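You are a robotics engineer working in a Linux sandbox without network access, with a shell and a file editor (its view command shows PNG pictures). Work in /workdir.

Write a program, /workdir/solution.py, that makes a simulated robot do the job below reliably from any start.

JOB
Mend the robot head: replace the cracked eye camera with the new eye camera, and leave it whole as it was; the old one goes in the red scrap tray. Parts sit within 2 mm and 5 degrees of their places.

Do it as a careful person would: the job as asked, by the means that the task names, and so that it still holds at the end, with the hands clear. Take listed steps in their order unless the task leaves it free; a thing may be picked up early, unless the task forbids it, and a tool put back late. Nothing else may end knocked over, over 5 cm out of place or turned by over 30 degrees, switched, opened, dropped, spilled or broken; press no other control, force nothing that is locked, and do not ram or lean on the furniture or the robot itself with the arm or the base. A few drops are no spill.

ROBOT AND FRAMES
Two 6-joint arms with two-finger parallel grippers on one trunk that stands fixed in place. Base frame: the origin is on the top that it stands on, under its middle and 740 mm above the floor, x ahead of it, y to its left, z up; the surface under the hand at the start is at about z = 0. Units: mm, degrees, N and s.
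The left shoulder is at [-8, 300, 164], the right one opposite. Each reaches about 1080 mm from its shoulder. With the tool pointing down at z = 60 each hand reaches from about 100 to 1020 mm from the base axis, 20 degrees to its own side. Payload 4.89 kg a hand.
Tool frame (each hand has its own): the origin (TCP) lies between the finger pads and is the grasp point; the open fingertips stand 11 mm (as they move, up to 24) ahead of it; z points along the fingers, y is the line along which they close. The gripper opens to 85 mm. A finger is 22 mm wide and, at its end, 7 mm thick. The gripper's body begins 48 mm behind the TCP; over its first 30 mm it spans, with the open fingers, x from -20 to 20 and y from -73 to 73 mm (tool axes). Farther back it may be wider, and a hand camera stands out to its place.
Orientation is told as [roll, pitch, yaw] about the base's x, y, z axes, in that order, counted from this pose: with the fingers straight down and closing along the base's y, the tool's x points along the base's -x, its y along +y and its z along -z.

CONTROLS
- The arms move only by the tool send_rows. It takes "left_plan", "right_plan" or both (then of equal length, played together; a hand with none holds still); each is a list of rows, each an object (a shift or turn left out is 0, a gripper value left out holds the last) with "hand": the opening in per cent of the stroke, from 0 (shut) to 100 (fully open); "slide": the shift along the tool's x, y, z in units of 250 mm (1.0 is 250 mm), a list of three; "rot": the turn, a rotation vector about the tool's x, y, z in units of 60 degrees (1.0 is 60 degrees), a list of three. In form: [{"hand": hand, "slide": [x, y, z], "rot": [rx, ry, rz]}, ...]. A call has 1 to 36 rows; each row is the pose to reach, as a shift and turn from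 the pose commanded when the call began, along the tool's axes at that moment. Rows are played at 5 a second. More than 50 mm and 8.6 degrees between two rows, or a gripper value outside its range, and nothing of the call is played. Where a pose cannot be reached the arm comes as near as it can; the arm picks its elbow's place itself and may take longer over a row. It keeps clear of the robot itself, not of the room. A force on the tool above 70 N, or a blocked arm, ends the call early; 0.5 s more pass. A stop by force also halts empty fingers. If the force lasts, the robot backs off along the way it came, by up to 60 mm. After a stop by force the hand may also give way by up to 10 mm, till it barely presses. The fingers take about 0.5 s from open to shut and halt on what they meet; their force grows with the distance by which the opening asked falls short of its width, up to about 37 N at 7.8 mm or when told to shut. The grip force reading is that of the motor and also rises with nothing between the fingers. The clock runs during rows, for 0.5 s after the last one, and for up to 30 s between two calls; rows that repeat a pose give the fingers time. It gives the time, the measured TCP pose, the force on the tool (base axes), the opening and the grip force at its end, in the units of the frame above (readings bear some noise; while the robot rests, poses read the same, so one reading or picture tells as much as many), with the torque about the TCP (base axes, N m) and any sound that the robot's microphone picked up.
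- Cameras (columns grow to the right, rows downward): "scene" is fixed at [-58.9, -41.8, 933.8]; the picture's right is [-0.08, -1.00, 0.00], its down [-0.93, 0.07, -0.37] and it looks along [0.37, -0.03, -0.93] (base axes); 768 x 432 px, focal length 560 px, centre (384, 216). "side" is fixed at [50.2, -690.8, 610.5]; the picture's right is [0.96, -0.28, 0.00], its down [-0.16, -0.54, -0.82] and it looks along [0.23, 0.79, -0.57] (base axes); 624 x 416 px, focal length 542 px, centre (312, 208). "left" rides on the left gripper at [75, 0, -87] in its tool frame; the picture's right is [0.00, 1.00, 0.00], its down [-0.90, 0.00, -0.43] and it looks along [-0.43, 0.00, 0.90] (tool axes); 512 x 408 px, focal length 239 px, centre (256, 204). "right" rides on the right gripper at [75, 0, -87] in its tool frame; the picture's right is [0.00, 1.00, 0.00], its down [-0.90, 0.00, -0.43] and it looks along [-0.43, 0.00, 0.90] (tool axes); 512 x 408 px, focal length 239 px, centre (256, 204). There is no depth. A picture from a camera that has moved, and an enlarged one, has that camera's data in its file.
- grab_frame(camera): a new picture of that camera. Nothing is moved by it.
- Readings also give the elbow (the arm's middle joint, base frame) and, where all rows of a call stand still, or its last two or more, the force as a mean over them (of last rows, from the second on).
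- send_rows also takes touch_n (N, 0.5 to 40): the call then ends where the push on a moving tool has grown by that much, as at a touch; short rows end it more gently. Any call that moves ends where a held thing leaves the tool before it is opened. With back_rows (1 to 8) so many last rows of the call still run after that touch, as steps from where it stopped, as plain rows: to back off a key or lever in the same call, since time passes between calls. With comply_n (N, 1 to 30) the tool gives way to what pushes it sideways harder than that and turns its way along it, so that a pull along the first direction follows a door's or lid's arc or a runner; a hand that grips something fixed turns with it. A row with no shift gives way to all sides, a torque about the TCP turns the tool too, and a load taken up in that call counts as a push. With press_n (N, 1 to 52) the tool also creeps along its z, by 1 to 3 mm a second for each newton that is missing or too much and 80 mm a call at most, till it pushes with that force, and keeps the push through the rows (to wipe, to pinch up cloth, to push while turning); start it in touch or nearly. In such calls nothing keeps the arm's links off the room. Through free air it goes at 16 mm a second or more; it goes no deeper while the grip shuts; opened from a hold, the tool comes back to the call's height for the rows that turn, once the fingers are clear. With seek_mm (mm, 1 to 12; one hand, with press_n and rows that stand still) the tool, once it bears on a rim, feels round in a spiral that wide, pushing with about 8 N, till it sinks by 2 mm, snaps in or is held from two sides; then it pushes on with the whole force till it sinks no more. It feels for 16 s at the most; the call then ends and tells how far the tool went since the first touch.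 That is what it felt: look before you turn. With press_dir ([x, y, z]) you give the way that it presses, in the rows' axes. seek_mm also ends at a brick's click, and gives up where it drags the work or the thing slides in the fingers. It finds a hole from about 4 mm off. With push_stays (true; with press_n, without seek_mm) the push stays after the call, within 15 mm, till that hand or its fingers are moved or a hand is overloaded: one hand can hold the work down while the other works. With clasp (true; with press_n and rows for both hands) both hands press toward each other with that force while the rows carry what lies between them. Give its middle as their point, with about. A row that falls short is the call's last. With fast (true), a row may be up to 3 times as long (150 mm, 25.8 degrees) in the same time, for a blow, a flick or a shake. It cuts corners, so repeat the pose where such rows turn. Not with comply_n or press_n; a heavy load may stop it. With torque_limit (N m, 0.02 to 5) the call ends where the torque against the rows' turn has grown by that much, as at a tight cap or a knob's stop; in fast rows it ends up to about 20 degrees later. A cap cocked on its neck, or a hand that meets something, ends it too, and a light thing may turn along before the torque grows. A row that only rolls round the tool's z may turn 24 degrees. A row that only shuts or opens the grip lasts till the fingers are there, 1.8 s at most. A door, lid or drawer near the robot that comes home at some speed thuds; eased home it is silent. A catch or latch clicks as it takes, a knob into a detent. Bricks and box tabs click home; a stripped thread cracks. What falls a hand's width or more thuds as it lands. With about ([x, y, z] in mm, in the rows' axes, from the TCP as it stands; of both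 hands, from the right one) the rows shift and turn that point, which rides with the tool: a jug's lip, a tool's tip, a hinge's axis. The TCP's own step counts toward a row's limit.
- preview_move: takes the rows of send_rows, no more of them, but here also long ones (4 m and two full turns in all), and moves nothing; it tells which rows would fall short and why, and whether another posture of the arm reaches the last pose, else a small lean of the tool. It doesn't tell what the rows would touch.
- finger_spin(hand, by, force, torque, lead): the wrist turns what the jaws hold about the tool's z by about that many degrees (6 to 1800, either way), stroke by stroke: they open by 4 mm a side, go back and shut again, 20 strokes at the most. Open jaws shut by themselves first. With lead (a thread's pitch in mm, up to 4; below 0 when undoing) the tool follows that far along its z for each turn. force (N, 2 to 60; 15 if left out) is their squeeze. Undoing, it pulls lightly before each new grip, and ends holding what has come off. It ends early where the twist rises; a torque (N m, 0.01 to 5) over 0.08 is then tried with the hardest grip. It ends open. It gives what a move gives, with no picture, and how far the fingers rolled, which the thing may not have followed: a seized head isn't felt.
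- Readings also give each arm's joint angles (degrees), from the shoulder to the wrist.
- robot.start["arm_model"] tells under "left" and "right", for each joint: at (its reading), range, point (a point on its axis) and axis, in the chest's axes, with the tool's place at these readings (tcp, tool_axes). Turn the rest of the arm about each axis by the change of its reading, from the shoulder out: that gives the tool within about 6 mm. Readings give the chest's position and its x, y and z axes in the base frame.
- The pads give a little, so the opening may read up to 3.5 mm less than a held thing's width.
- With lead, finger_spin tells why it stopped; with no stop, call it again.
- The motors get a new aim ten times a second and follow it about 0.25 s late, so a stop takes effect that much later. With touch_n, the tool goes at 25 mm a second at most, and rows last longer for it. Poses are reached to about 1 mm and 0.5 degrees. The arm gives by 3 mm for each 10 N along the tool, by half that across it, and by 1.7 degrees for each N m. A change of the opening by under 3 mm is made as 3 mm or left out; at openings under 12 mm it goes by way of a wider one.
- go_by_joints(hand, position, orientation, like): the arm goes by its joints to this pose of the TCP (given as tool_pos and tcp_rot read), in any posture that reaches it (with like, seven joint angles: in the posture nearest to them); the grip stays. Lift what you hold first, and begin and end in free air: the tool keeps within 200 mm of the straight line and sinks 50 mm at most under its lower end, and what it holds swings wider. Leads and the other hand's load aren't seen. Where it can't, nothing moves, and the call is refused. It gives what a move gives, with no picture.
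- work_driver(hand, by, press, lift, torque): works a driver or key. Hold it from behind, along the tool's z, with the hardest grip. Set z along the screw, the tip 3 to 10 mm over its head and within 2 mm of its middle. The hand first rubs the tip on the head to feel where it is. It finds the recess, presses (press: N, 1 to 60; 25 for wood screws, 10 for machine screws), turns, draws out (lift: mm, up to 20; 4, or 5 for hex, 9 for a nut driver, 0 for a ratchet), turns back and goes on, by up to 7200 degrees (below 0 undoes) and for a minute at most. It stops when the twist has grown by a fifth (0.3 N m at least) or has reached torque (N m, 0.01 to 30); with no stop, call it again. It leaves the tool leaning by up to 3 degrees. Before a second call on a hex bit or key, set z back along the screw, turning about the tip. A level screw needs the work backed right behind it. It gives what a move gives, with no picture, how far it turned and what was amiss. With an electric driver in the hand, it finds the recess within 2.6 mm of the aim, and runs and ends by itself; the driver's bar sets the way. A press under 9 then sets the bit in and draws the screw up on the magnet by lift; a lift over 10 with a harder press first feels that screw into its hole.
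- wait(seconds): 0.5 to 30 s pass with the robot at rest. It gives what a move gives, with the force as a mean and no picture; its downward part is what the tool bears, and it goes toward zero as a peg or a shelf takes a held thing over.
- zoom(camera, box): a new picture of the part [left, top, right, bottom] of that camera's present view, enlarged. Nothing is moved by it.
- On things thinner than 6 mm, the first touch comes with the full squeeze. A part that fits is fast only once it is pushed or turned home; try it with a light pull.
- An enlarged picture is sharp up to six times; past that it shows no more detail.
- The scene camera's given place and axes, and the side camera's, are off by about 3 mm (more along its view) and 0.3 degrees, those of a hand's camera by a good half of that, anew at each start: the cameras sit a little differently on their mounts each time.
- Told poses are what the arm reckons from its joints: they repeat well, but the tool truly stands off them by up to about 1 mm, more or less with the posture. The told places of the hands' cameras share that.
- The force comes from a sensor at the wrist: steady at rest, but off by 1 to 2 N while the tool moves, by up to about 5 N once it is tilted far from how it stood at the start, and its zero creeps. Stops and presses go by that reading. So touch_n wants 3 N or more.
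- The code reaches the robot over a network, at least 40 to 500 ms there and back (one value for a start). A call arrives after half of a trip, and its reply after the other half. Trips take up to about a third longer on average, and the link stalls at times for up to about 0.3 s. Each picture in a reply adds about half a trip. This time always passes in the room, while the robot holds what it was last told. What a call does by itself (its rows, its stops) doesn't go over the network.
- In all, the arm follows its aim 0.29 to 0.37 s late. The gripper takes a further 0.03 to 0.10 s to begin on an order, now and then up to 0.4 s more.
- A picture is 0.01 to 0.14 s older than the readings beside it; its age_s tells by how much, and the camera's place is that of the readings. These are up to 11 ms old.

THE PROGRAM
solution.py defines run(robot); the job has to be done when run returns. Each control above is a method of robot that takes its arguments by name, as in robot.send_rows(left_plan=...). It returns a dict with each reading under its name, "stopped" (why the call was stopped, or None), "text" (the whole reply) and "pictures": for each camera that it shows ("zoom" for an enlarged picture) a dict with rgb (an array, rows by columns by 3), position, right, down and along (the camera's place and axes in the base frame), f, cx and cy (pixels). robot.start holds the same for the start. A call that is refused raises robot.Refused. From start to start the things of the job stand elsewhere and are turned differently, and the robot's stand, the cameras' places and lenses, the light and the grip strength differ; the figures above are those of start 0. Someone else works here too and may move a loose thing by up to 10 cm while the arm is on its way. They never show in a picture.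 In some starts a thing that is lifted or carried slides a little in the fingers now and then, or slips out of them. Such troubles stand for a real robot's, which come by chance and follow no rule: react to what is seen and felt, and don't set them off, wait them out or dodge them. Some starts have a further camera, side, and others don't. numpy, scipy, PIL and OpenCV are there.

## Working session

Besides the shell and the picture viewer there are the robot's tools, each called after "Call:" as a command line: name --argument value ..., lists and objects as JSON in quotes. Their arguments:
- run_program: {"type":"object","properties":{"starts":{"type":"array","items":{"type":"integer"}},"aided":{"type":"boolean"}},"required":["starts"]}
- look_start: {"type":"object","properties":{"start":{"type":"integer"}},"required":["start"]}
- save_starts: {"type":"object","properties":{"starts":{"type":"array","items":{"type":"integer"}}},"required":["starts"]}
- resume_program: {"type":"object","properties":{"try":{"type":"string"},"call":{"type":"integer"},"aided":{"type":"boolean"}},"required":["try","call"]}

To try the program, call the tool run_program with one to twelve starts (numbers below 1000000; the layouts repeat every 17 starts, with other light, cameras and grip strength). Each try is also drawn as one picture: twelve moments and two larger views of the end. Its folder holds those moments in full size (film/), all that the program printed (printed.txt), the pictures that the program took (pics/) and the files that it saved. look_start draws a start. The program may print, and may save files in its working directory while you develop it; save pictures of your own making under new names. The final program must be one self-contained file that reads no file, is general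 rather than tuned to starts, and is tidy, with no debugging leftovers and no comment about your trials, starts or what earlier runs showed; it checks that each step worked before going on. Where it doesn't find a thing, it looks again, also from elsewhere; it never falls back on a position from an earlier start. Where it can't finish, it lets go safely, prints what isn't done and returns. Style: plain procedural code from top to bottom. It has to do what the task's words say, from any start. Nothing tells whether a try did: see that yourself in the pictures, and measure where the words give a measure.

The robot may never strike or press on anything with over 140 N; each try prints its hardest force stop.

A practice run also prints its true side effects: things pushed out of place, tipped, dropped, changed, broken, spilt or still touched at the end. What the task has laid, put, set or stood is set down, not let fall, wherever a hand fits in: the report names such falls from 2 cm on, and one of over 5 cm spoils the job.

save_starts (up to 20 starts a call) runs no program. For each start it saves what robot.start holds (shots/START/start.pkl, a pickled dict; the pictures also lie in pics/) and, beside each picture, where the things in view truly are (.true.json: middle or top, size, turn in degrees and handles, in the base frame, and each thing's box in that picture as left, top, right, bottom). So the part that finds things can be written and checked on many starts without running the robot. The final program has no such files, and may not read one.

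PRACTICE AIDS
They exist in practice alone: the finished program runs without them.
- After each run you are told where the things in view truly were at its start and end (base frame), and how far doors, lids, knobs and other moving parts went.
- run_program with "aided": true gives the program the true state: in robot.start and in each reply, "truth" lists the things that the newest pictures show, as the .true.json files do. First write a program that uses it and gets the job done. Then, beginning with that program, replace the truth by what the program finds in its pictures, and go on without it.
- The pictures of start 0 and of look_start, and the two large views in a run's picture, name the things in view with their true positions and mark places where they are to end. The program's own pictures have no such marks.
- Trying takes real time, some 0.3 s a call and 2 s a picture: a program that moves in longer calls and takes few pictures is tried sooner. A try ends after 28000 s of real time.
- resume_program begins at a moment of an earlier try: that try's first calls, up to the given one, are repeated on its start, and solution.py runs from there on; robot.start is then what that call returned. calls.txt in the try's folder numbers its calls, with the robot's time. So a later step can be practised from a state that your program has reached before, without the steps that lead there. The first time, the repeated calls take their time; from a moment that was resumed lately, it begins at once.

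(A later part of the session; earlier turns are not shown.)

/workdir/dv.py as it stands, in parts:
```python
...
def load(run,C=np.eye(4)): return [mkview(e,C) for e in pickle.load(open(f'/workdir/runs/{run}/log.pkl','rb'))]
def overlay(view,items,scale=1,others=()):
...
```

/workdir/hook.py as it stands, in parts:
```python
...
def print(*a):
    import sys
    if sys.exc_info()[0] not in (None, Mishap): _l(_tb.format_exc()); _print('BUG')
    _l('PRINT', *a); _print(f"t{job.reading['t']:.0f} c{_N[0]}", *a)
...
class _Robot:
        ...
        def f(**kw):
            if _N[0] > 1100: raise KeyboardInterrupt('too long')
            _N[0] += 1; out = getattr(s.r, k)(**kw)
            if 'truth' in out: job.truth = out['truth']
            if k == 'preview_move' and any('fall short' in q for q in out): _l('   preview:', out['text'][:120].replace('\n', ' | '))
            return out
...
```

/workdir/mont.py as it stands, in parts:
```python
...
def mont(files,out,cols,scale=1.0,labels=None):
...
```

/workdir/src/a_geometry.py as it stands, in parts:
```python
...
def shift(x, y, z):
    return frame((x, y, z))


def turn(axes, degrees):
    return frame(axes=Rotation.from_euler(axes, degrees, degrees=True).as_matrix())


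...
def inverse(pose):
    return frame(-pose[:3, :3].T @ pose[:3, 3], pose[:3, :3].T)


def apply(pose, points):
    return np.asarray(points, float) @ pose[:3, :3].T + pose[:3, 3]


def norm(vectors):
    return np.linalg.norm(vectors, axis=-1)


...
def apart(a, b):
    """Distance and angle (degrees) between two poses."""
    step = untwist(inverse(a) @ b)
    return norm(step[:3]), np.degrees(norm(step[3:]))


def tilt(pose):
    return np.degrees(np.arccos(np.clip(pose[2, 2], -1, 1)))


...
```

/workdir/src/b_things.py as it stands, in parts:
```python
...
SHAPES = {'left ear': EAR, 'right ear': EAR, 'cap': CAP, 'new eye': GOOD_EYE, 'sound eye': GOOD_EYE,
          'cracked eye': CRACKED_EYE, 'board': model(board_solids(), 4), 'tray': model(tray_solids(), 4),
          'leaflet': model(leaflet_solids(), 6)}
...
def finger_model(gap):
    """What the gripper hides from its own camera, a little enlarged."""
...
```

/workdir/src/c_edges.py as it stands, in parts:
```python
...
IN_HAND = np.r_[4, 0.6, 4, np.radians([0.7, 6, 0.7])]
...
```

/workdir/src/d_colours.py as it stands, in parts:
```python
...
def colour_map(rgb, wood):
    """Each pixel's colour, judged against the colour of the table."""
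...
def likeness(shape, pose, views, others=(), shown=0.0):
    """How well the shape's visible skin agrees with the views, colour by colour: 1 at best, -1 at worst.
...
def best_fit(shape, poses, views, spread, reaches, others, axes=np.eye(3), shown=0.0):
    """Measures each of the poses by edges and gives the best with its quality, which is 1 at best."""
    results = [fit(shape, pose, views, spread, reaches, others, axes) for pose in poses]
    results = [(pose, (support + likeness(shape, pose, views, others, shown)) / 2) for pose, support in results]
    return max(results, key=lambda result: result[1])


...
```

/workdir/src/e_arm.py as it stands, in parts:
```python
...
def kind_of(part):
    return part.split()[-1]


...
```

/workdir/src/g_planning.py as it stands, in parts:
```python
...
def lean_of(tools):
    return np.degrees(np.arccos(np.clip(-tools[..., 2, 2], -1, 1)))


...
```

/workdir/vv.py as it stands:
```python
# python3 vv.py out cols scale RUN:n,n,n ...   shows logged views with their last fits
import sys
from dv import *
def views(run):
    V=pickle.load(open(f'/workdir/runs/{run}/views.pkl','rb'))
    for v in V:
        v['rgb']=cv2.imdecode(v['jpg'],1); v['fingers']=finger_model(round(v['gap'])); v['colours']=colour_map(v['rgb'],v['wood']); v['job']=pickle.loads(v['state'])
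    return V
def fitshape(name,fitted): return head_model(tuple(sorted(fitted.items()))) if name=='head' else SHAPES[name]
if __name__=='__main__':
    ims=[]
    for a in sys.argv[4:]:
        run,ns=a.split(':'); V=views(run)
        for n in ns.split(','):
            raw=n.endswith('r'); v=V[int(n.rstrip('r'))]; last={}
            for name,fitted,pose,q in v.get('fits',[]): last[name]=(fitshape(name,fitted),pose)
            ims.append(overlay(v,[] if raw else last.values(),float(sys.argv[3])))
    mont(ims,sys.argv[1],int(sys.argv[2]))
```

View /workdir/m1.png

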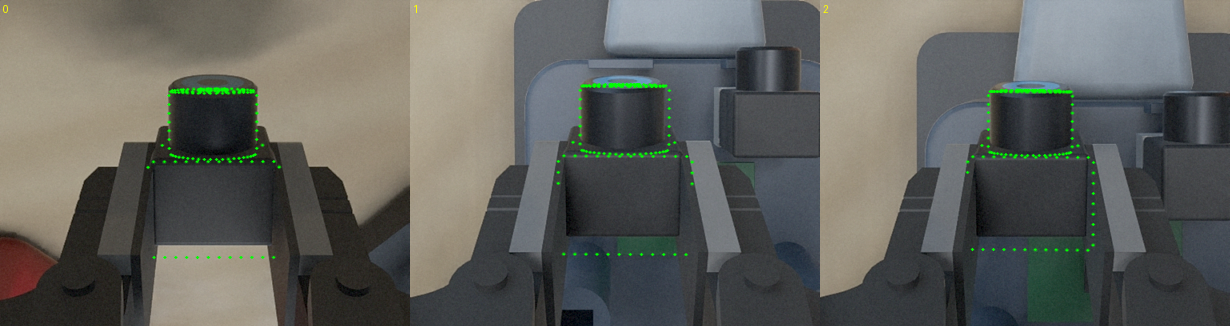

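```bash
cd /workdir && ls runs | tr '\n' ' ' | cut -c1-1500; cat src/c_edges.py; sed -n '/^def likeness/,$p' src/d_colours.py
```

```text
002_start3 003_start8 004_start8 005_start8 006_start8 007_start8 008_start8 009_start8 010_start0 010_start1 010_start3 010_start7 011_start0 011_start1 011_start12 011_start13 011_start14 011_start16 011_start3 011_start5 011_start7 011_start9 012_start3 012_start7 013_start0 013_start1 013_start14 013_start16 013_start7 013_start9 014_start0 015_start0 015_start1 015_start14 015_start16 015_start7 015_start9 016_start0 016_start10 016_start11 016_start12 016_start13 016_start15 016_start2 016_start3 016_start4 016_start5 016_start6 016_start8 017_start0 017_start13 017_start2 017_start4 017_start5 017_start8 018_start10 018_start11 018_start12 018_start15 018_start3 018_start6 019_start20 019_start23 019_start27 019_start28 019_start29 019_start32 020_start18 020_start19 020_start20 020_start21 020_start29 020_start32 021_start18 021_start19 021_start20 022_start21 022_start22 022_start24 022_start25 022_start29 023_start22 023_start25 023_start26 023_start29 023_start30 024_start34 024_start35 024_start36 024_start37 024_start38 024_start39 025_start40 025_start41 025_start42 025_start43 025_start44 025_start45 026_start45 026_start46 026_start47 026_start48 026_start49 026_start50 027_start46 027_start51 027_start52 027_start53 027_start54 027_start55 
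# ---------------------------------------------------------------- measuring by edges

MOUNT = frame((75.1, 0, -87.5), Rotation.from_euler('xz', [-25.5, 90], degrees=True).as_matrix())
RESTING = np.r_[15, 15, 0.7, np.radians([0.2, 0.2, 15])]
LOOSE = np.r_[8, 8, 4, np.radians([8, 8, 15])]
SEATED = np.r_[0.5, 0.5, 2, np.radians([1, 1, 1])]
IN_HAND = np.r_[4, 0.6, 4, np.radians([0.7, 6, 0.7])]
MOUNT_SPREAD = np.r_[1.5, 1.5, 2, np.radians([0.2, 0.2, 0.2])]


def project(view, points):
    """Pixels and depths of points of the base frame."""
    local = apply(inverse(view['camera']), points)
    depth = np.maximum(local[..., 2], 1.0)
    return view['centre'] + view['f'] * local[..., :2] / depth[..., None], depth


def in_picture(view, pixels, margin=0):
    size = np.array(view['rgb'].shape[1::-1])
    return np.all((pixels >= margin) & (pixels < size - 1 - margin), axis=-1)


def visible_edges(shape, pose, view, others):
    """Numbers of the edge points that show in the view as an outline or as a sharp crease."""
    eye, points = view['camera'][:3, 3], apply(pose, shape['points'])
    rays = unit(apply(inverse(pose), eye) - shape['points'])
    first, second = (rays * shape['first']).sum(1), (rays * shape['second']).sum(1)
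    sharp = (shape['first'] * shape['second']).sum(1) < 0.8
    shown = ((first > 0) != (second > 0)) | (sharp & (first > 0))
    shown &= (np.abs((rays * shape['along']).sum(1)) < 0.95) & in_picture(view, project(view, points)[0], 3)
    numbers = np.flatnonzero(shown)
    for cover, place in [(shape, pose), (view['fingers'], view['tool']), *others]:
        numbers = numbers[~hidden(points[numbers], eye, cover, place)]
    return numbers


def edge_matches(shape, pose, view, others, reach):
    """For each visible edge point: the picture's edges within reach across it, and how a move shifts it."""
    numbers = visible_edges(shape, pose, view, others)
    if not len(numbers):
        return None
    points = apply(pose, shape['points'][numbers])
    pixels, depth = project(view, points)
    along = unit(project(view, points + 0.1 * shape['along'][numbers] @ pose[:3, :3].T)[0] - pixels)
    across = along[:, ::-1] * [1, -1]
    scale = view['f'] / depth
    step = max(reach * np.median(scale) / 12, 0.5)
    image = cv2.GaussianBlur(view['rgb'].astype(np.float32), (0, 0), max(0.8 * step, 0.9))
    offsets = np.arange(-14, 15) * step
    profile = 0
    for side in (-2, 0, 2):
        grid = (pixels + side * step * along - 0.5)[:, None] + offsets[:, None] * across[:, None]
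        profile += cv2.remap(image, grid.astype(np.float32), None, cv2.INTER_LINEAR,
                             borderMode=cv2.BORDER_REPLICATE) / 3
    slope = norm(profile[:, 2:] - profile[:, :-2]) * max(1 / step, 1)
    before, middle, after = slope[:, :-2], slope[:, 1:-1], slope[:, 2:]
    contrast = middle / (profile[:, 2:-2].mean(2) + 25)
    strength = ((middle > before) & (middle >= after)) * np.clip((contrast - 0.03) / 0.12, 0, 1)
    vertex = np.clip((after - before) / (2 * np.maximum(2 * middle - before - after, 1e-6)), -0.5, 0.5)
    local = apply(inverse(view['camera']), points)
    push = np.c_[across, -(across * local[:, :2]).sum(1) / depth]
    in_base = push @ view['camera'][:3, :3].T
    return dict(numbers=numbers, found=(offsets[2:-2] + vertex * step) / scale[:, None], strength=strength,
                weight=shape['weight'][numbers], blur=0.6 / scale,
                by_pose=np.c_[in_base, np.cross(points - pose[:3, 3], in_base)],
                by_camera=-np.c_[push, np.cross(local, push)])


def settle(matches, moves, known, reach):
    """The step, in units of the prior's spread, that brings the edge points onto the picture's edges."""
    found, strength, weight, blur = (np.concatenate([m[key] for m in matches])
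                                     for key in ('found', 'strength', 'weight', 'blur'))
    step = np.zeros(len(known))
    for width in reach * np.geomspace(0.5, 0.17, 10):
        miss = found - (moves @ step)[:, None]
        belief = strength * np.exp(-0.5 * (miss / np.hypot(width, blur)[:, None]) ** 2)
        trust = weight * belief.sum(1) / (belief.sum(1) + 0.15) / (0.3 + width ** 2)
        aim = (belief * found).sum(1) / (belief.sum(1) + 1e-9)
        step = np.linalg.solve(moves.T * trust @ moves + np.eye(len(known)), moves.T @ (trust * aim) - known)
    near = np.abs(found - (moves @ step)[:, None]) < 0.45 + blur[:, None]
    return step, weight @ np.minimum(2 * (strength * near).max(1), 1) / (weight.sum() + 3)


def fit(shape, pose, views, spread, reaches, others=(), axes=np.eye(3)):
    """The pose near the given one that matches the views best, and the share of edges that it explains.

    spread tells how far it may shift along and turn about the given axes.
    """
    basis, moved, support = np.kron(np.eye(2), axes) * spread, np.zeros(6), 0.0
    for reach in reaches:
        matches = [m for m in (edge_matches(shape, pose, view, others, reach) for view in views) if m]
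        if not matches:
            return pose, 0.0
        step, support = settle(matches, np.vstack([m['by_pose'] for m in matches]) @ basis, moved, reach)
        moved += step
        pose = displaced(pose, basis @ step)
    return pose, support


def displaced(pose, step):
    """The pose shifted along the base's axes and turned about its own origin."""
    return frame(pose[:3, 3] + step[:3], twist(step)[:3, :3] @ pose[:3, :3])


def fit_with_mount(shape, pose, views):
    """The pose of a resting thing together with the camera's offset from its told place."""
    offset, moved = np.eye(4), np.zeros(12)
    spread = np.r_[RESTING * [1, 1, 0.4, 1, 1, 1], MOUNT_SPREAD]
    for reach in (5, 3, 2, 1.3, 1, 1):
        matches = [m for m in (edge_matches(shape, pose, dict(view, camera=view['camera'] @ offset), (), reach)
                               for view in views) if m]
        moves = np.vstack([np.c_[m['by_pose'], m['by_camera']] for m in matches]) * spread
        step, support = settle(matches, moves, moved, reach)
        moved += step
        pose, offset = displaced(pose, (step * spread)[:6]), offset @ twist((step * spread)[6:])
    return pose, offset, support


def likeness(shape, pose, views, others=(), shown=0.0):
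    """How well the shape's visible skin agrees with the views, colour by colour: 1 at best, -1 at worst.

    It counts for less where not even the share shown of the shape is in sight.
    """
    points, normals = apply(pose, shape['skin'] + 0.1 * shape['normals']), shape['normals'] @ pose[:3, :3].T
    total, weight = 0.0, 3.0
    for view in views:
        eye = view['camera'][:3, 3]
        seen = colours_at(colours_without(view, ()), project(view, points)[0])
        facing = (unit(eye - points) * normals).sum(1).clip(0) * (seen != UNSEEN)
        for cover, place in [(shape, pose), *others]:
            facing[facing > 0] *= ~hidden(points[facing > 0], eye, cover, place)
        shaded = (shape['colours'] == LIGHT) & (normals[:, 2] < 0.5) & (seen == DARK)
        total += facing @ np.where(shaded, 0.3, AGREEMENT[shape['colours'], seen].clip(-1, 1))
        weight += facing.sum()
    return total / max(weight, shown * len(views) * len(points) / 4)


def scattered(poses, centre, spread):
    """The poses, each shifted and turned about its point centre by a random step of that spread."""
    steps = DICE.normal(size=(len(poses), 6)) * spread
    moved = poses.copy()
    moved[:, :3, :3] = Rotation.from_rotvec(steps[:, 3:]).as_matrix() @ poses[:, :3, :3]
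    moved[:, :3, 3] += steps[:, :3] + (poses[:, :3, :3] - moved[:, :3, :3]) @ centre
    return moved


def climb(shape, poses, score, spread, climbers):
    """Improves the best of the poses, each on its own, and gives the clearly different ones, best first."""
    scores = np.concatenate([score(part) for part in np.array_split(poses, len(poses) // 3000 + 1)])
    for size in np.geomspace(1, 0.15, 12):
        best = np.argsort(-scores)[:climbers]
        tries = scattered(np.repeat(poses[best], 14, axis=0), shape['middle'], size * spread)
        tries[::14] = poses[best]
        scores = score(tries).reshape(-1, 14)
        poses, scores = tries[14 * np.arange(len(best)) + scores.argmax(1)], scores.max(1)
        climbers = max(int(climbers * 0.88), 12)
    different = []
    for pose in poses[np.argsort(-scores)]:
        if all(np.any(np.array(apart(pose, other)) > (shape['radius'] / 4, 20)) for other in different):
            different.append(pose)
    return different


def best_fit(shape, poses, views, spread, reaches, others, axes=np.eye(3), shown=0.0):
    """Measures each of the poses by edges and gives the best with its quality, which is 1 at best."""
    results = [fit(shape, pose, views, spread, reaches, others, axes) for pose in poses]
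    results = [(pose, (support + likeness(shape, pose, views, others, shown)) / 2) for pose, support in results]
    return max(results, key=lambda result: result[1])


def find_upright(shape, views, low, high, others=()):
    """Finds a large thing that stands on the table with its origin between low and high."""
    maps = [colours_without(view, others) for view in views]
    top = shape['skin'] + 0.1 * shape['normals']
    numbers = np.flatnonzero((shape['normals'][:, 2] > 0.4) & ~hidden(top, (0, 0, 1e4), shape, np.eye(4)))[:130]
    places = np.array([(x, y, 0) for x in np.arange(low[0], high[0], 14) for y in np.arange(low[1], high[1], 14)])
    above = places + (0, 0, np.median(shape['skin'][numbers, 2]))
    seen = np.array([colours_at(colours, project(view, above)[0]) for view, colours in zip(views, maps)])
    places = places[((seen != WOOD) & (seen != UNSEEN)).any(0) & (seen != WOOD).all(0)]
    if not len(places):
        return None, 0.0
    poses = np.tile([turn('z', yaw) for yaw in range(0, 360, 15)], (len(places), 1, 1))
    poses[:, :3, 3] = np.repeat(places, 24, axis=0)
    poses = climb(shape, poses, lambda poses: agreement(shape, poses, views, maps, numbers),
                  np.array([7, 7, 0, 0, 0, 0.12]), 120)
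    return best_fit(shape, poses[:5], views, RESTING, (9, 5, 3, 2), others)


def stable_attitudes(shape):
    """The clearly different ways in which the shape can lie on a level surface."""
    planes, centre = ConvexHull(shape['corners']).equations, shape['skin'].mean(0)
    feet = centre - (planes @ np.r_[centre, 1])[:, None] * planes[:, :3]
    overhang, normals = (feet @ planes[:, :3].T + planes[:, 3]).max(1), []
    for number in np.argsort(overhang):
        if overhang[number] < 0.3 and all(planes[number, :3] @ other < 0.93 for other in normals):
            normals.append(planes[number, :3])
    return [Rotation.align_vectors([-UP], [normal])[0] for normal in normals]


def find_loose(shape, views, point, others, seats):
    """Finds a part that lies or leans near the point in any way, or has fallen into one of the seats."""
    maps = [colours_without(view, ()) + 10 * np.pad(painted(view, others), 1) for view in views]
    numbers, size = np.arange(200), shape['radius'] / 25
    spacing, hull = 2.5 * size, shape['corners'][ConvexHull(shape['corners']).vertices]
    grid = point + spacing * (np.indices((45, 45, 45)).reshape(3, -1).T - 22)
    room = np.min([grid[:, 2], *(distance_to(grid, *other) for other in others)], axis=0).reshape(45, 45, 45)
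    feelers = np.vstack([hull[::len(hull) // 30 + 1], shape['skin'][:20]])

    def air(poses):
        """How far the part hovers over the table and the others in these poses; below zero it reaches into them."""
        cells = (poses[:, :3, :3] @ feelers.T + poses[:, :3, 3:] - point[:, None]) / spacing + 22
        return ndimage.map_coordinates(room, cells.swapaxes(0, 1), order=1, mode='nearest').min(1)

    def score(poses):
        height = air(poses)
        unrest = (-1 - height).clip(0) + (height - 2).clip(0, 4)
        return agreement(shape, poses, views, maps, numbers, GAIN) / len(views) - 0.01 * unrest

    def search(rotations, middle, spread, turning, climbers):
        poses = np.tile(np.eye(4), (len(rotations), 1, 1))
        poses[:, :3, :3] = rotations.as_matrix()
        poses[:, :3, 3] = middle + DICE.normal(size=(len(poses), 3)) * spread - poses[:, :3, :3] @ shape['middle']
        return climb(shape, poses, score, np.r_[[3 * size] * 3, turning], climbers)

    def measured(poses, reaches):
        poses, quality = map(np.array, zip(*(best_fit(shape, [pose], views, LOOSE, reaches, others, shown=0.5)
                                             for pose in poses)))
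        quality -= 0.04 * (np.abs(air(poses)) - 2 * size).clip(0, 10)
        best = np.argmax(quality + 1.5 * score(poses))
        return poses[best], quality[best]

    leaning = search(Rotation.random(9000, random_state=DICE), point, 5 * size, (0.2, 0.2, 0.2), 200)[:7]
    middle, yaws = apply(leaning[0], shape['middle']), Rotation.from_rotvec(np.outer(np.arange(400), UP))
    lying = np.array([pose for attitude in stable_attitudes(shape)
                      for pose in search(yaws * attitude, middle, 3 * size, (0, 0, 0.2), 24)[:2]])
    pose, _ = measured(leaning + list(lying[np.argsort(-score(lying))[:9]]), (4 * size, 3, 2, 1.3, 1))
    turns = [pose @ turn('z' if shape is CAP else 'y', angle) for angle in (0, 90, 180, 270)]
    results = [best_fit(shape, [seat], views, SEATED, (3, 2, 1.3, 1), others) for seat in seats]
    return max(results + [measured(turns, (2 * size, 1.3, 1, 1))], key=lambda result: result[1])
```

```bash
cd /workdir && cat > t25.py <<'E'
# collects in-hand views
from t6 import *
import os
out=[]
for d in sorted(glob.glob('runs/02[1-7]_start*')):
    try: V=pickle.load(open(d+'/views.pkl','rb'))
    except Exception as e: continue
    for n,v in enumerate(V):
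        try: st=pickle.loads(v['state'])
        except Exception: continue
        held=st.get('held')
        if held and v.get('fits') and len(v['fits'])==1 and v['fits'][0][0]!='head' and v['f']>300 or held and v.get('fits') and v['f']>300 and all(SHAPES.get(f[0]) is SHAPES[held] for f in v['fits']):
            if SHAPES.get(v['fits'][0][0]) is not SHAPES[held]: continue
            if apart(v['fits'][0][2],v['tool']@st['grip'])[0]>25: continue
            out.append(dict({k:x for k,x in v.items() if k not in('state','fits')},run=d[5:],n=n,held=held,grip=st['grip']))
pickle.dump(out,open('inhand.pkl','wb')); print(len(out)); print(out[-1]['truth'])
E
python3 t25.py | cut -c1-900
```

```text
568
[{'name': 'robot head', 'centre': [213.0, -54.0, 56.0], 'size': [130.0, 164.0, 112.0], 'yaw': -61.0, 'tilt': 0, 'foot_top_z': [0.0, 112.0]}, {'name': 'skull cap', 'centre': [233.0, -43.0, 101.0], 'size': [104.0, 92.0, 59.0], 'yaw': -61.0, 'tilt': 0, 'foot_top_z': [72.0, 131.0]}, {'name': 'eye camera', 'centre': [193.0, -41.0, 89.0], 'size': [24.0, 30.0, 31.0], 'yaw': -61.0, 'tilt': 0, 'foot_top_z': [73.0, 104.0]}, {'name': 'eye camera', 'centre': [214.0, -78.0, 89.0], 'size': [24.0, 30.0, 31.0], 'yaw': -61.0, 'tilt': 1, 'foot_top_z': [74.0, 105.0]}, {'name': 'pointed ear', 'centre': [236.0, -3.0, 127.0], 'size': [30.0, 13.0, 53.0], 'yaw': -61.0, 'tilt': 0, 'foot_top_z': [100.0, 154.0]}, {'name': 'pointed ear', 'centre': [269.0, -61.0, 161.0], 'size': [30.0, 13.0, 53.0], 'yaw': -61.0, 'tilt': 1, 'foot_top_z': [134.0, 188.0]}, {'name': 'cracked eye camera', 'centre': [189.0, 141.0, 16.0], 
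```

```bash
cd /workdir && cat > t26.py <<'E'
from t6 import *
from multiprocessing import Pool
D=pickle.load(open('inhand.pkl','rb'))
def prep(v):
    v=dict(v); v['rgb']=cv2.imdecode(v['jpg'],1); v['fingers']=finger_model(round(v['gap'])); v['colours']=colour_map(v['rgb'],v['wood']); return v
def err(v,pose):
    shape=SHAPES[v['held']]; m=apply(pose,shape['middle']); key={'eye':'eye camera','ear':'pointed ear','cap':'skull cap'}[kind_of(v['held'])]
    T=[t for t in v['truth'] or [] if key in t['name']]
    if not T: return np.nan,np.nan
    t=min(T,key=lambda t:norm(t['centre']-m)); return norm(t['centre']-m), abs(t['tilt']-tilt(pose))
def one(k):
    v=prep(D[k]); shape=SHAPES[v['held']]; tool=v['tool']; grip=v['grip']
    spread=IN_HAND*(1,1,1,1,1,8 if v['held']=='cap' else 1)
    f=lambda s: best_fit(shape,[s],[v],spread,(3,2,1.3,1,0.7),(),tool[:3,:3])
    a=f(tool@grip)
    ms=[f(tool@shift(x,0,18+z)@turn('y',angle)@shift(0,0,-18)@grip) for x in (-4,0,4) for z in (-4,0,4,8) for angle in (-20,0,20)]
    return dict(k=k,single=a,multi=ms)
if __name__=='__main__':
    t=time.time()
    with Pool(2) as p: R=p.map(one,range(len(D)),8)
    pickle.dump(R,open('inhand_r.pkl','wb')); print(time.time()-t)
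E
OMP_NUM_THREADS=1 timeout 560 python3 t26.py
```

```text
167.2863130569458
```

```bash
cd /workdir && cat > t27.py <<'E'
from t26 import *
R=pickle.load(open('inhand_r.pkl','rb')); rows=[]
for r in R:
    v=D[r['k']]; a=r['single']; b=max(r['multi'],key=lambda x:x[1]); ea,eb=err(v,a[0]),err(v,b[0]); d=apart(a[0],b[0])
    rows.append((a[1],b[1],ea[0],eb[0],d[0]))
    if (d[0]>1.5 or d[1]>4) and b[1]>a[1]+0.0 or ea[0]>3.2:
        print(f"{v['run']}:{v['n']} {v['held'][:9]:9} q {a[1]:.2f} {b[1]:.2f} err {ea[0]:.1f}/{ea[1]:.0f} {eb[0]:.1f}/{eb[1]:.0f} diff {d[0]:.1f} {d[1]:.0f}")
rows=np.array(rows); print(np.nanpercentile(rows,[5,25,50,75,95],axis=0).round(2))
E
python3 t27.py
```

```text
023_start22:16 new eye   q 0.91 0.93 err 0.9/2 3.7/16 diff 2.1 15
023_start22:18 new eye   q 0.90 0.94 err 1.2/1 3.4/18 diff 1.4 17
023_start22:23 new eye   q 0.89 0.94 err 0.6/1 9.3/2 diff 9.8 3
023_start22:72 cracked e q 0.77 0.80 err 2.2/2 1.0/5 diff 0.5 7
023_start25:42 cap       q 0.44 0.86 err 11.5/1 0.7/0 diff 11.2 2
023_start26:18 new eye   q 0.87 0.94 err 0.7/1 10.4/3 diff 10.6 4
023_start29:18 new eye   q 0.85 0.86 err 0.5/2 4.8/2 diff 4.5 5
023_start29:72 cracked e q 0.82 0.85 err 1.2/0 6.4/11 diff 6.2 11
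023_start29:74 cracked e q 0.81 0.86 err 1.2/3 3.1/0 diff 2.2 3
023_start30:16 new eye   q 0.91 0.94 err 1.3/0 6.0/2 diff 6.7 2
023_start30:66 new eye   q 0.90 0.93 err 0.5/0 2.9/11 diff 1.5 10
023_start30:68 new eye   q 0.94 0.95 err 0.1/0 2.2/9 diff 1.3 10
024_start34:44 cracked e q 0.76 0.82 err 2.0/2 0.9/5 diff 0.4 7
024_start35:11 new eye   q 0.90 0.92 err 2.4/4 5.3/2 diff 3.6 2
024_start35:26 new eye   q 0.86 0.93 err 0.9/2 3.2/9 diff 2.0 10
024_start35:52 cracked e q 0.83 0.83 err 1.2/1 1.2/5 diff 0.4 6
024_start35:55 new eye   q 0.86 0.91 err 1.5/4 1.5/1 diff 0.3 5
024_start36:28 new eye   q 0.92 0.94 err 0.6/0 1.8/1 diff 1.9 2
024_start36:54 cracked e q 0.83 0.86 err 1.9/2 1.1/4 diff 0.4 6
024_start37:16 new eye   q 0.88 0.92 err 0.6/1 4.2/1 diff 4.6 2
024_start37:18 new eye   q 0.91 0.93 err 0.9/1 3.2/1 diff 4.2 2
024_start37:44 cracked e q 0.81 0.84 err 1.1/2 1.3/5 diff 0.8 6
024_start37:50 new eye   q 0.81 0.89 err 1.4/1 4.7/19 diff 3.5 18
024_start38:39 cracked e q 0.81 0.86 err 1.9/2 1.3/5 diff 0.4 6
024_start39:18 new eye   q 0.93 0.94 err 3.8/0 1.6/1 diff 3.2 1
024_start39:44 cracked e q 0.75 0.80 err 1.9/2 1.0/4 diff 0.5 6
025_start40:44 cracked e q 0.78 0.84 err 2.0/2 1.3/5 diff 0.5 7
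025_start41:39 cracked e q 0.75 0.81 err 2.9/2 1.5/5 diff 0.7 7
025_start42:51 cracked e q 0.79 0.85 err 0.9/2 0.8/4 diff 0.5 6
025_start43:16 new eye   q 0.94 0.95 err 0.6/1 1.5/1 diff 1.9 2
025_start43:18 new eye   q 0.87 0.93 err 1.1/1 9.0/1 diff 9.2 3
025_start43:44 cracked e q 0.75 0.83 err 1.9/2 0.7/5 diff 0.5 7
025_start44:11 new eye   q 0.95 0.96 err 0.8/0 1.7/1 diff 1.7 1
025_start44:16 new eye   q 0.95 0.96 err 0.9/0 2.3/1 diff 2.5 1
025_start44:18 new eye   q 0.88 0.91 err 1.9/4 0.8/0 diff 1.8 4
025_start44:44 cracked e q 0.82 0.84 err 2.2/2 1.3/4 diff 0.4 6
025_start44:47 new eye   q 0.85 0.91 err 0.2/0 3.3/11 diff 2.0 11
025_start45:18 new eye   q 0.93 0.94 err 0.9/2 2.8/2 diff 2.7 4
025_start45:44 cracked e q 0.81 0.85 err 1.7/2 0.9/4 diff 0.4 6
025_start45:54 new eye   q 0.80 0.90 err 0.7/1 10.0/9 diff 9.9 8
025_start45:56 new eye   q 0.88 0.91 err 10.4/8 12.0/8 diff 1.6 0
025_start45:61 new eye   q 0.86 0.90 err 9.6/8 9.5/8 diff 1.2 0
025_start45:66 new eye   q 0.87 0.88 err 9.6/8 10.5/8 diff 1.0 0
025_start45:71 new eye   q 0.88 0.90 err 9.7/8 9.6/8 diff 1.2 1
025_start45:76 new eye   q 0.86 0.87 err 9.8/8 8.5/8 diff 1.4 0
025_start45:81 new eye   q 0.87 0.90 err 10.4/8 9.5/8 diff 1.0 0
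025_start45:86 new eye   q 0.91 0.91 err 9.9/8 9.9/8 diff 0.0 0
025_start45:88 new eye   q 0.91 0.91 err 9.0/7 9.1/6 diff 0.1 0
026_start45:16 new eye   q 0.92 0.95 err 0.8/1 1.9/1 diff 2.0 2
026_start45:18 new eye   q 0.88 0.90 err 0.5/2 2.9/1 diff 3.2 3
026_start45:44 cracked e q 0.84 0.87 err 0.8/2 0.7/4 diff 0.4 6
026_start46:18 new eye   q 0.86 0.92 err 1.0/1 4.9/5 diff 5.6 6
026_start46:44 cracked e q 0.81 0.84 err 1.7/2 0.4/3 diff 0.6 6
026_start48:11 new eye   q 0.95 0.95 err 4.2/3 4.9/3 diff 0.7 0
026_start48:13 new eye   q 0.90 0.91 err 5.7/4 6.7/4 diff 1.0 0
026_start48:16 new eye   q 0.95 0.96 err 0.6/1 2.4/1 diff 3.0 2
026_start48:18 new eye   q 0.92 0.93 err 0.6/1 3.2/2 diff 3.7 3
026_start48:44 cracked e q 0.81 0.84 err 1.8/2 0.7/5 diff 0.6 6
026_start49:13 new eye   q 0.90 0.94 err 0.8/0 4.6/5 diff 4.8 5
026_start49:39 cracked e q 0.82 0.84 err 1.2/1 0.9/4 diff 0.5 6
026_start50:11 new eye   q 0.71 0.76 err 0.8/0 4.2/1 diff 5.1 2
026_start50:13 new eye   q 0.92 0.93 err 0.7/0 2.3/1 diff 2.2 0
026_start50:39 cracked e q 0.82 0.85 err 2.0/2 1.5/5 diff 0.5 6
027_start46:16 new eye   q 0.85 0.87 err 1.6/0 3.3/5 diff 4.6 5
027_start46:18 new eye   q 0.87 0.91 err 1.0/1 7.5/1 diff 8.4 2
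027_start46:44 cracked e q 0.81 0.84 err 2.0/2 1.0/4 diff 0.4 6
027_start51:21 new eye   q 0.91 0.92 err 1.6/1 8.9/7 diff 9.7 6
027_start51:23 new eye   q 0.85 0.90 err 1.2/1 4.7/4 diff 5.7 6
027_start51:49 cracked e q 0.76 0.81 err 1.9/2 1.4/4 diff 0.4 6
027_start51:52 new eye   q 0.77 0.92 err 4.9/11 5.2/13 diff 7.9 1
027_start51:54 new eye   q 0.82 0.92 err 11.5/7 1.4/1 diff 12.9 8
027_start51:56 new eye   q 0.83 0.91 err 8.9/9 1.5/0 diff 9.4 9
027_start52:11 new eye   q 0.91 0.92 err 2.1/3 1.3/0 diff 2.7 3
027_start52:47 cracked e q 0.80 0.84 err 0.9/0 0.3/5 diff 0.3 6
027_start53:44 cracked e q 0.83 0.86 err 1.5/2 1.1/4 diff 0.3 6
027_start54:16 new eye   q 0.89 0.93 err 0.5/1 4.4/1 diff 4.8 2
027_start54:53 new eye   q 0.77 0.92 err 0.4/0 8.3/19 diff 5.8 19
027_start54:55 new eye   q 0.92 0.93 err 0.6/1 5.8/15 diff 3.3 16
027_start55:39 cracked e q 0.83 0.87 err 2.0/2 1.0/4 diff 0.4 7
[[0.77 0.78 0.5  0.56 0.  ]
 [0.87 0.9  0.87 1.01 0.1 ]
 [0.93 0.94 1.22 1.39 0.28]
 [0.95 0.95 1.59 1.84 0.44]
 [0.96 0.96 2.12 4.21 2.91]]
```

```bash
cd /workdir && cat > t28.py <<'E'
from t26 import *
R=pickle.load(open('inhand_r.pkl','rb')); ims=[[],[]]
for key in sys.argv[1:]:
    k=next(i for i,v in enumerate(D) if f"{v['run']}:{v['n']}"==key); v=prep(D[k]); r=R[k]; shape=SHAPES[v['held']]
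    for j,(pose,q) in enumerate((r['single'],max(r['multi'],key=lambda x:x[1]))):
        print(key,round(q,2),'like',round(likeness(shape,pose,[v]),2),'grip',np.round(np.r_[(inverse(pose)@v['tool'])[:3,3],lean_of(inverse(pose)@v['tool'])],1))
        ims[j].append(overlay(v,[(shape,pose)],0.62))
mont(ims[0]+ims[1],'m1.png',len(ims[0]))
E
python3 t28.py 027_start54:53 025_start45:54 024_start37:50 027_start51:54 023_start26:18
```

```text
027_start54:53 0.77 like 0.57 grip [-0.1  2.6 18.  11.4]
027_start54:53 0.92 like 0.93 grip [ 0.6  5.9 21.4 30.3]
025_start45:54 0.8 like 0.66 grip [-0.2 10.8  9.2 49.2]
025_start45:54 0.9 like 0.93 grip [-0.6 12.1 20.1 41.2]
024_start37:50 0.81 like 0.64 grip [ 0.2  2.9 18.1 10.9]
024_start37:50 0.89 like 0.92 grip [ 0.5  5.6 18.4 29.1]
027_start51:54 0.82 like 0.77 grip [ 0.2  9.3  8.2 24.5]
027_start51:54 0.92 like 0.88 grip [ 0.   7.1 22.3 16. ]
023_start26:18 0.87 like 0.78 grip [17.4 -5.9 10.4 45.2]
023_start26:18 0.94 like 0.94 grip [19.  -6.3 22.  40.9]
```

View /workdir/m1.png

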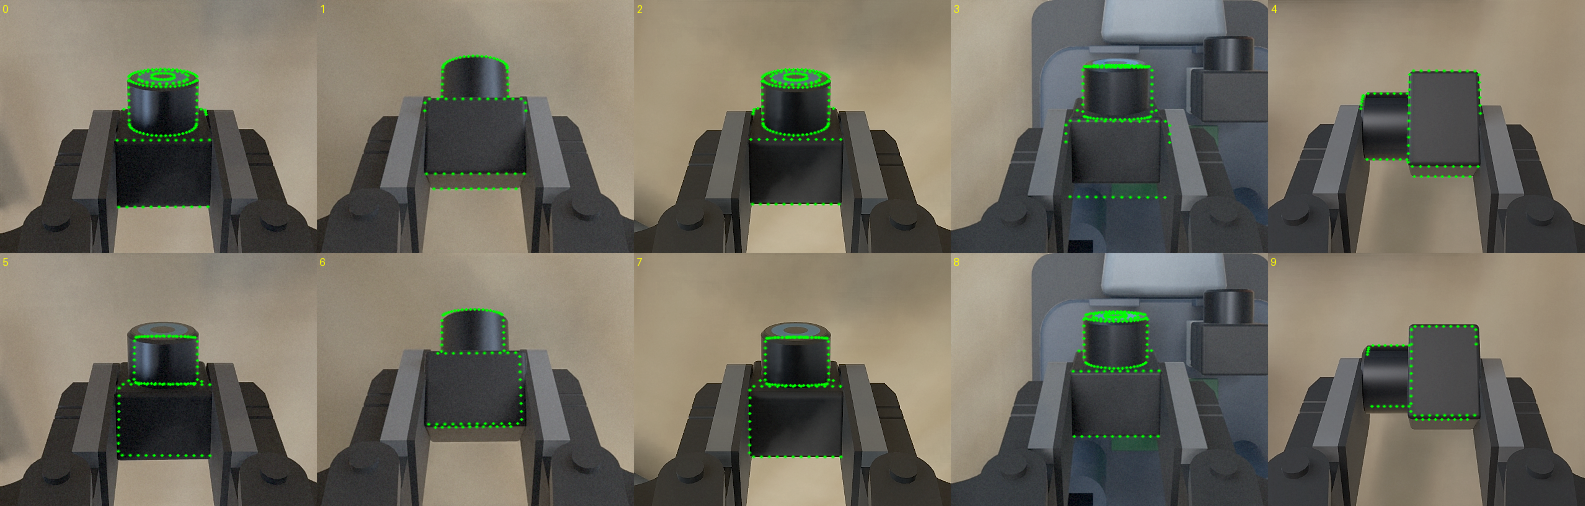

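```bash
cd /workdir && cat > t29.py <<'E'
from t26 import *
R=pickle.load(open('inhand_r.pkl','rb'))
def sup(k):
    v=prep(D[k]); r=R[k]; shape=SHAPES[v['held']]
    return [(p,2*q-l,l) for p,q in [r['single']]+r['multi'] for l in [likeness(shape,p,[v])]]
if __name__=='__main__':
    with Pool(2) as p: S=p.map(sup,range(len(D)),8)
    pickle.dump(S,open('inhand_s.pkl','wb'))
E
OMP_NUM_THREADS=1 python3 t29.py; cat > t30.py <<'E'
from t26 import *
S=pickle.load(open('inhand_s.pkl','rb')); rows=[]; w=float(sys.argv[1])
for v,s in zip(D,S):
    sc=lambda x:x[1]+w*x[2]
    a=s[0]; b=max(s[1:],key=sc); ea,eb=err(v,a[0]),err(v,b[0]); d=apart(a[0],b[0]); rows.append((a[1],a[2]))
    if (d[0]>1.5 or d[1]>4) and sc(b)>sc(a)+0.025 or ea[0]>3.2:
        print(f"{v['run']}:{v['n']} {v['held'][:9]:9} sup {a[1]:.2f} {b[1]:.2f} like {a[2]:.2f} {b[2]:.2f} err {ea[0]:.1f}/{ea[1]:.0f} {eb[0]:.1f}/{eb[1]:.0f} diff {d[0]:.1f} {d[1]:.0f}")
print(np.percentile(rows,[1,5,25,50],axis=0).round(2).T)
E
python3 t30.py 0.1
```

```text
023_start22:18 new eye   sup 0.92 0.95 like 0.88 0.93 err 1.2/1 3.4/18 diff 1.4 17
023_start25:42 cap       sup 0.46 0.92 like 0.42 0.81 err 11.5/1 0.7/0 diff 11.2 2
023_start29:74 cracked e sup 0.88 0.90 like 0.73 0.82 err 1.2/3 3.1/0 diff 2.2 3
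024_start35:11 new eye   sup 0.85 0.93 like 0.95 0.91 err 2.4/4 2.0/0 diff 2.8 4
024_start39:18 new eye   sup 0.97 0.97 like 0.89 0.91 err 3.8/0 1.6/1 diff 3.2 1
025_start43:44 cracked e sup 0.94 0.96 like 0.56 0.70 err 1.9/2 1.0/5 diff 0.5 7
025_start44:18 new eye   sup 0.85 0.95 like 0.92 0.87 err 1.9/4 0.8/0 diff 1.8 4
025_start45:56 new eye   sup 0.85 0.95 like 0.91 0.64 err 10.4/8 0.8/1 diff 10.2 7
025_start45:61 new eye   sup 0.81 0.93 like 0.91 0.68 err 9.6/8 0.6/1 diff 9.6 7
025_start45:66 new eye   sup 0.85 0.96 like 0.88 0.65 err 9.6/8 0.5/1 diff 9.7 7
025_start45:71 new eye   sup 0.86 0.96 like 0.91 0.68 err 9.7/8 0.8/1 diff 9.6 7
025_start45:76 new eye   sup 0.83 0.94 like 0.89 0.66 err 9.8/8 0.9/1 diff 9.6 7
025_start45:81 new eye   sup 0.83 0.91 like 0.91 0.89 err 10.4/8 9.5/8 diff 1.0 0
025_start45:86 new eye   sup 0.92 0.95 like 0.90 0.64 err 9.9/8 1.1/1 diff 9.4 7
025_start45:88 new eye   sup 0.92 0.92 like 0.91 0.91 err 9.0/7 9.1/6 diff 0.1 0
026_start48:11 new eye   sup 0.96 0.96 like 0.94 0.94 err 4.2/3 4.9/3 diff 0.7 0
026_start48:13 new eye   sup 0.87 0.96 like 0.93 0.84 err 5.7/4 0.2/1 diff 6.0 5
027_start51:21 new eye   sup 0.90 0.93 like 0.91 0.92 err 1.6/1 8.9/7 diff 9.7 6
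027_start51:52 new eye   sup 0.84 0.97 like 0.70 0.67 err 4.9/11 0.7/1 diff 6.0 10
027_start51:54 new eye   sup 0.88 0.96 like 0.77 0.86 err 11.5/7 1.3/1 diff 12.6 8
027_start51:56 new eye   sup 0.88 0.96 like 0.78 0.86 err 8.9/9 1.5/0 diff 9.4 9
027_start52:11 new eye   sup 0.92 0.97 like 0.90 0.86 err 2.1/3 2.1/2 diff 0.4 6
[[0.8  0.84 0.94 0.96]
 [0.57 0.67 0.82 0.91]]
```

```bash
cd /workdir && python3 t30.py 0 | awk '{print}' | cut -c1-110
```

```text
023_start22:18 new eye   sup 0.92 0.95 like 0.88 0.93 err 1.2/1 3.4/18 diff 1.4 17
023_start25:42 cap       sup 0.46 0.92 like 0.42 0.81 err 11.5/1 0.7/0 diff 11.2 2
024_start35:11 new eye   sup 0.85 0.93 like 0.95 0.91 err 2.4/4 2.0/0 diff 2.8 4
024_start39:18 new eye   sup 0.97 0.97 like 0.89 0.90 err 3.8/0 1.6/1 diff 3.1 1
025_start44:18 new eye   sup 0.85 0.95 like 0.92 0.84 err 1.9/4 0.8/0 diff 2.3 4
025_start45:56 new eye   sup 0.85 0.95 like 0.91 0.64 err 10.4/8 0.8/1 diff 10.2 7
025_start45:61 new eye   sup 0.81 0.93 like 0.91 0.68 err 9.6/8 0.6/1 diff 9.6 7
025_start45:66 new eye   sup 0.85 0.96 like 0.88 0.65 err 9.6/8 0.5/1 diff 9.7 7
025_start45:71 new eye   sup 0.86 0.96 like 0.91 0.68 err 9.7/8 0.8/1 diff 9.6 7
025_start45:76 new eye   sup 0.83 0.94 like 0.89 0.66 err 9.8/8 0.9/1 diff 9.6 7
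025_start45:81 new eye   sup 0.83 0.91 like 0.91 0.89 err 10.4/8 9.5/8 diff 1.0 0
025_start45:86 new eye   sup 0.92 0.95 like 0.90 0.64 err 9.9/8 1.1/1 diff 9.4 7
025_start45:88 new eye   sup 0.92 0.94 like 0.91 0.64 err 9.0/7 0.5/0 diff 9.4 7
026_start48:11 new eye   sup 0.96 0.96 like 0.94 0.84 err 4.2/3 0.6/0 diff 4.9 3
026_start48:13 new eye   sup 0.87 0.96 like 0.93 0.84 err 5.7/4 0.2/1 diff 6.0 5
027_start51:21 new eye   sup 0.90 0.93 like 0.91 0.92 err 1.6/1 8.9/7 diff 9.7 6
027_start51:52 new eye   sup 0.84 0.97 like 0.70 0.66 err 4.9/11 0.6/1 diff 5.9 10
027_start51:54 new eye   sup 0.88 0.96 like 0.77 0.86 err 11.5/7 1.3/1 diff 12.6 8
027_start51:56 new eye   sup 0.88 0.96 like 0.78 0.85 err 8.9/9 1.5/1 diff 9.5 9
027_start52:11 new eye   sup 0.92 0.97 like 0.90 0.86 err 2.1/3 2.1/2 diff 0.4 6
[[0.8  0.84 0.94 0.96]
 [0.57 0.67 0.82 0.91]]
```

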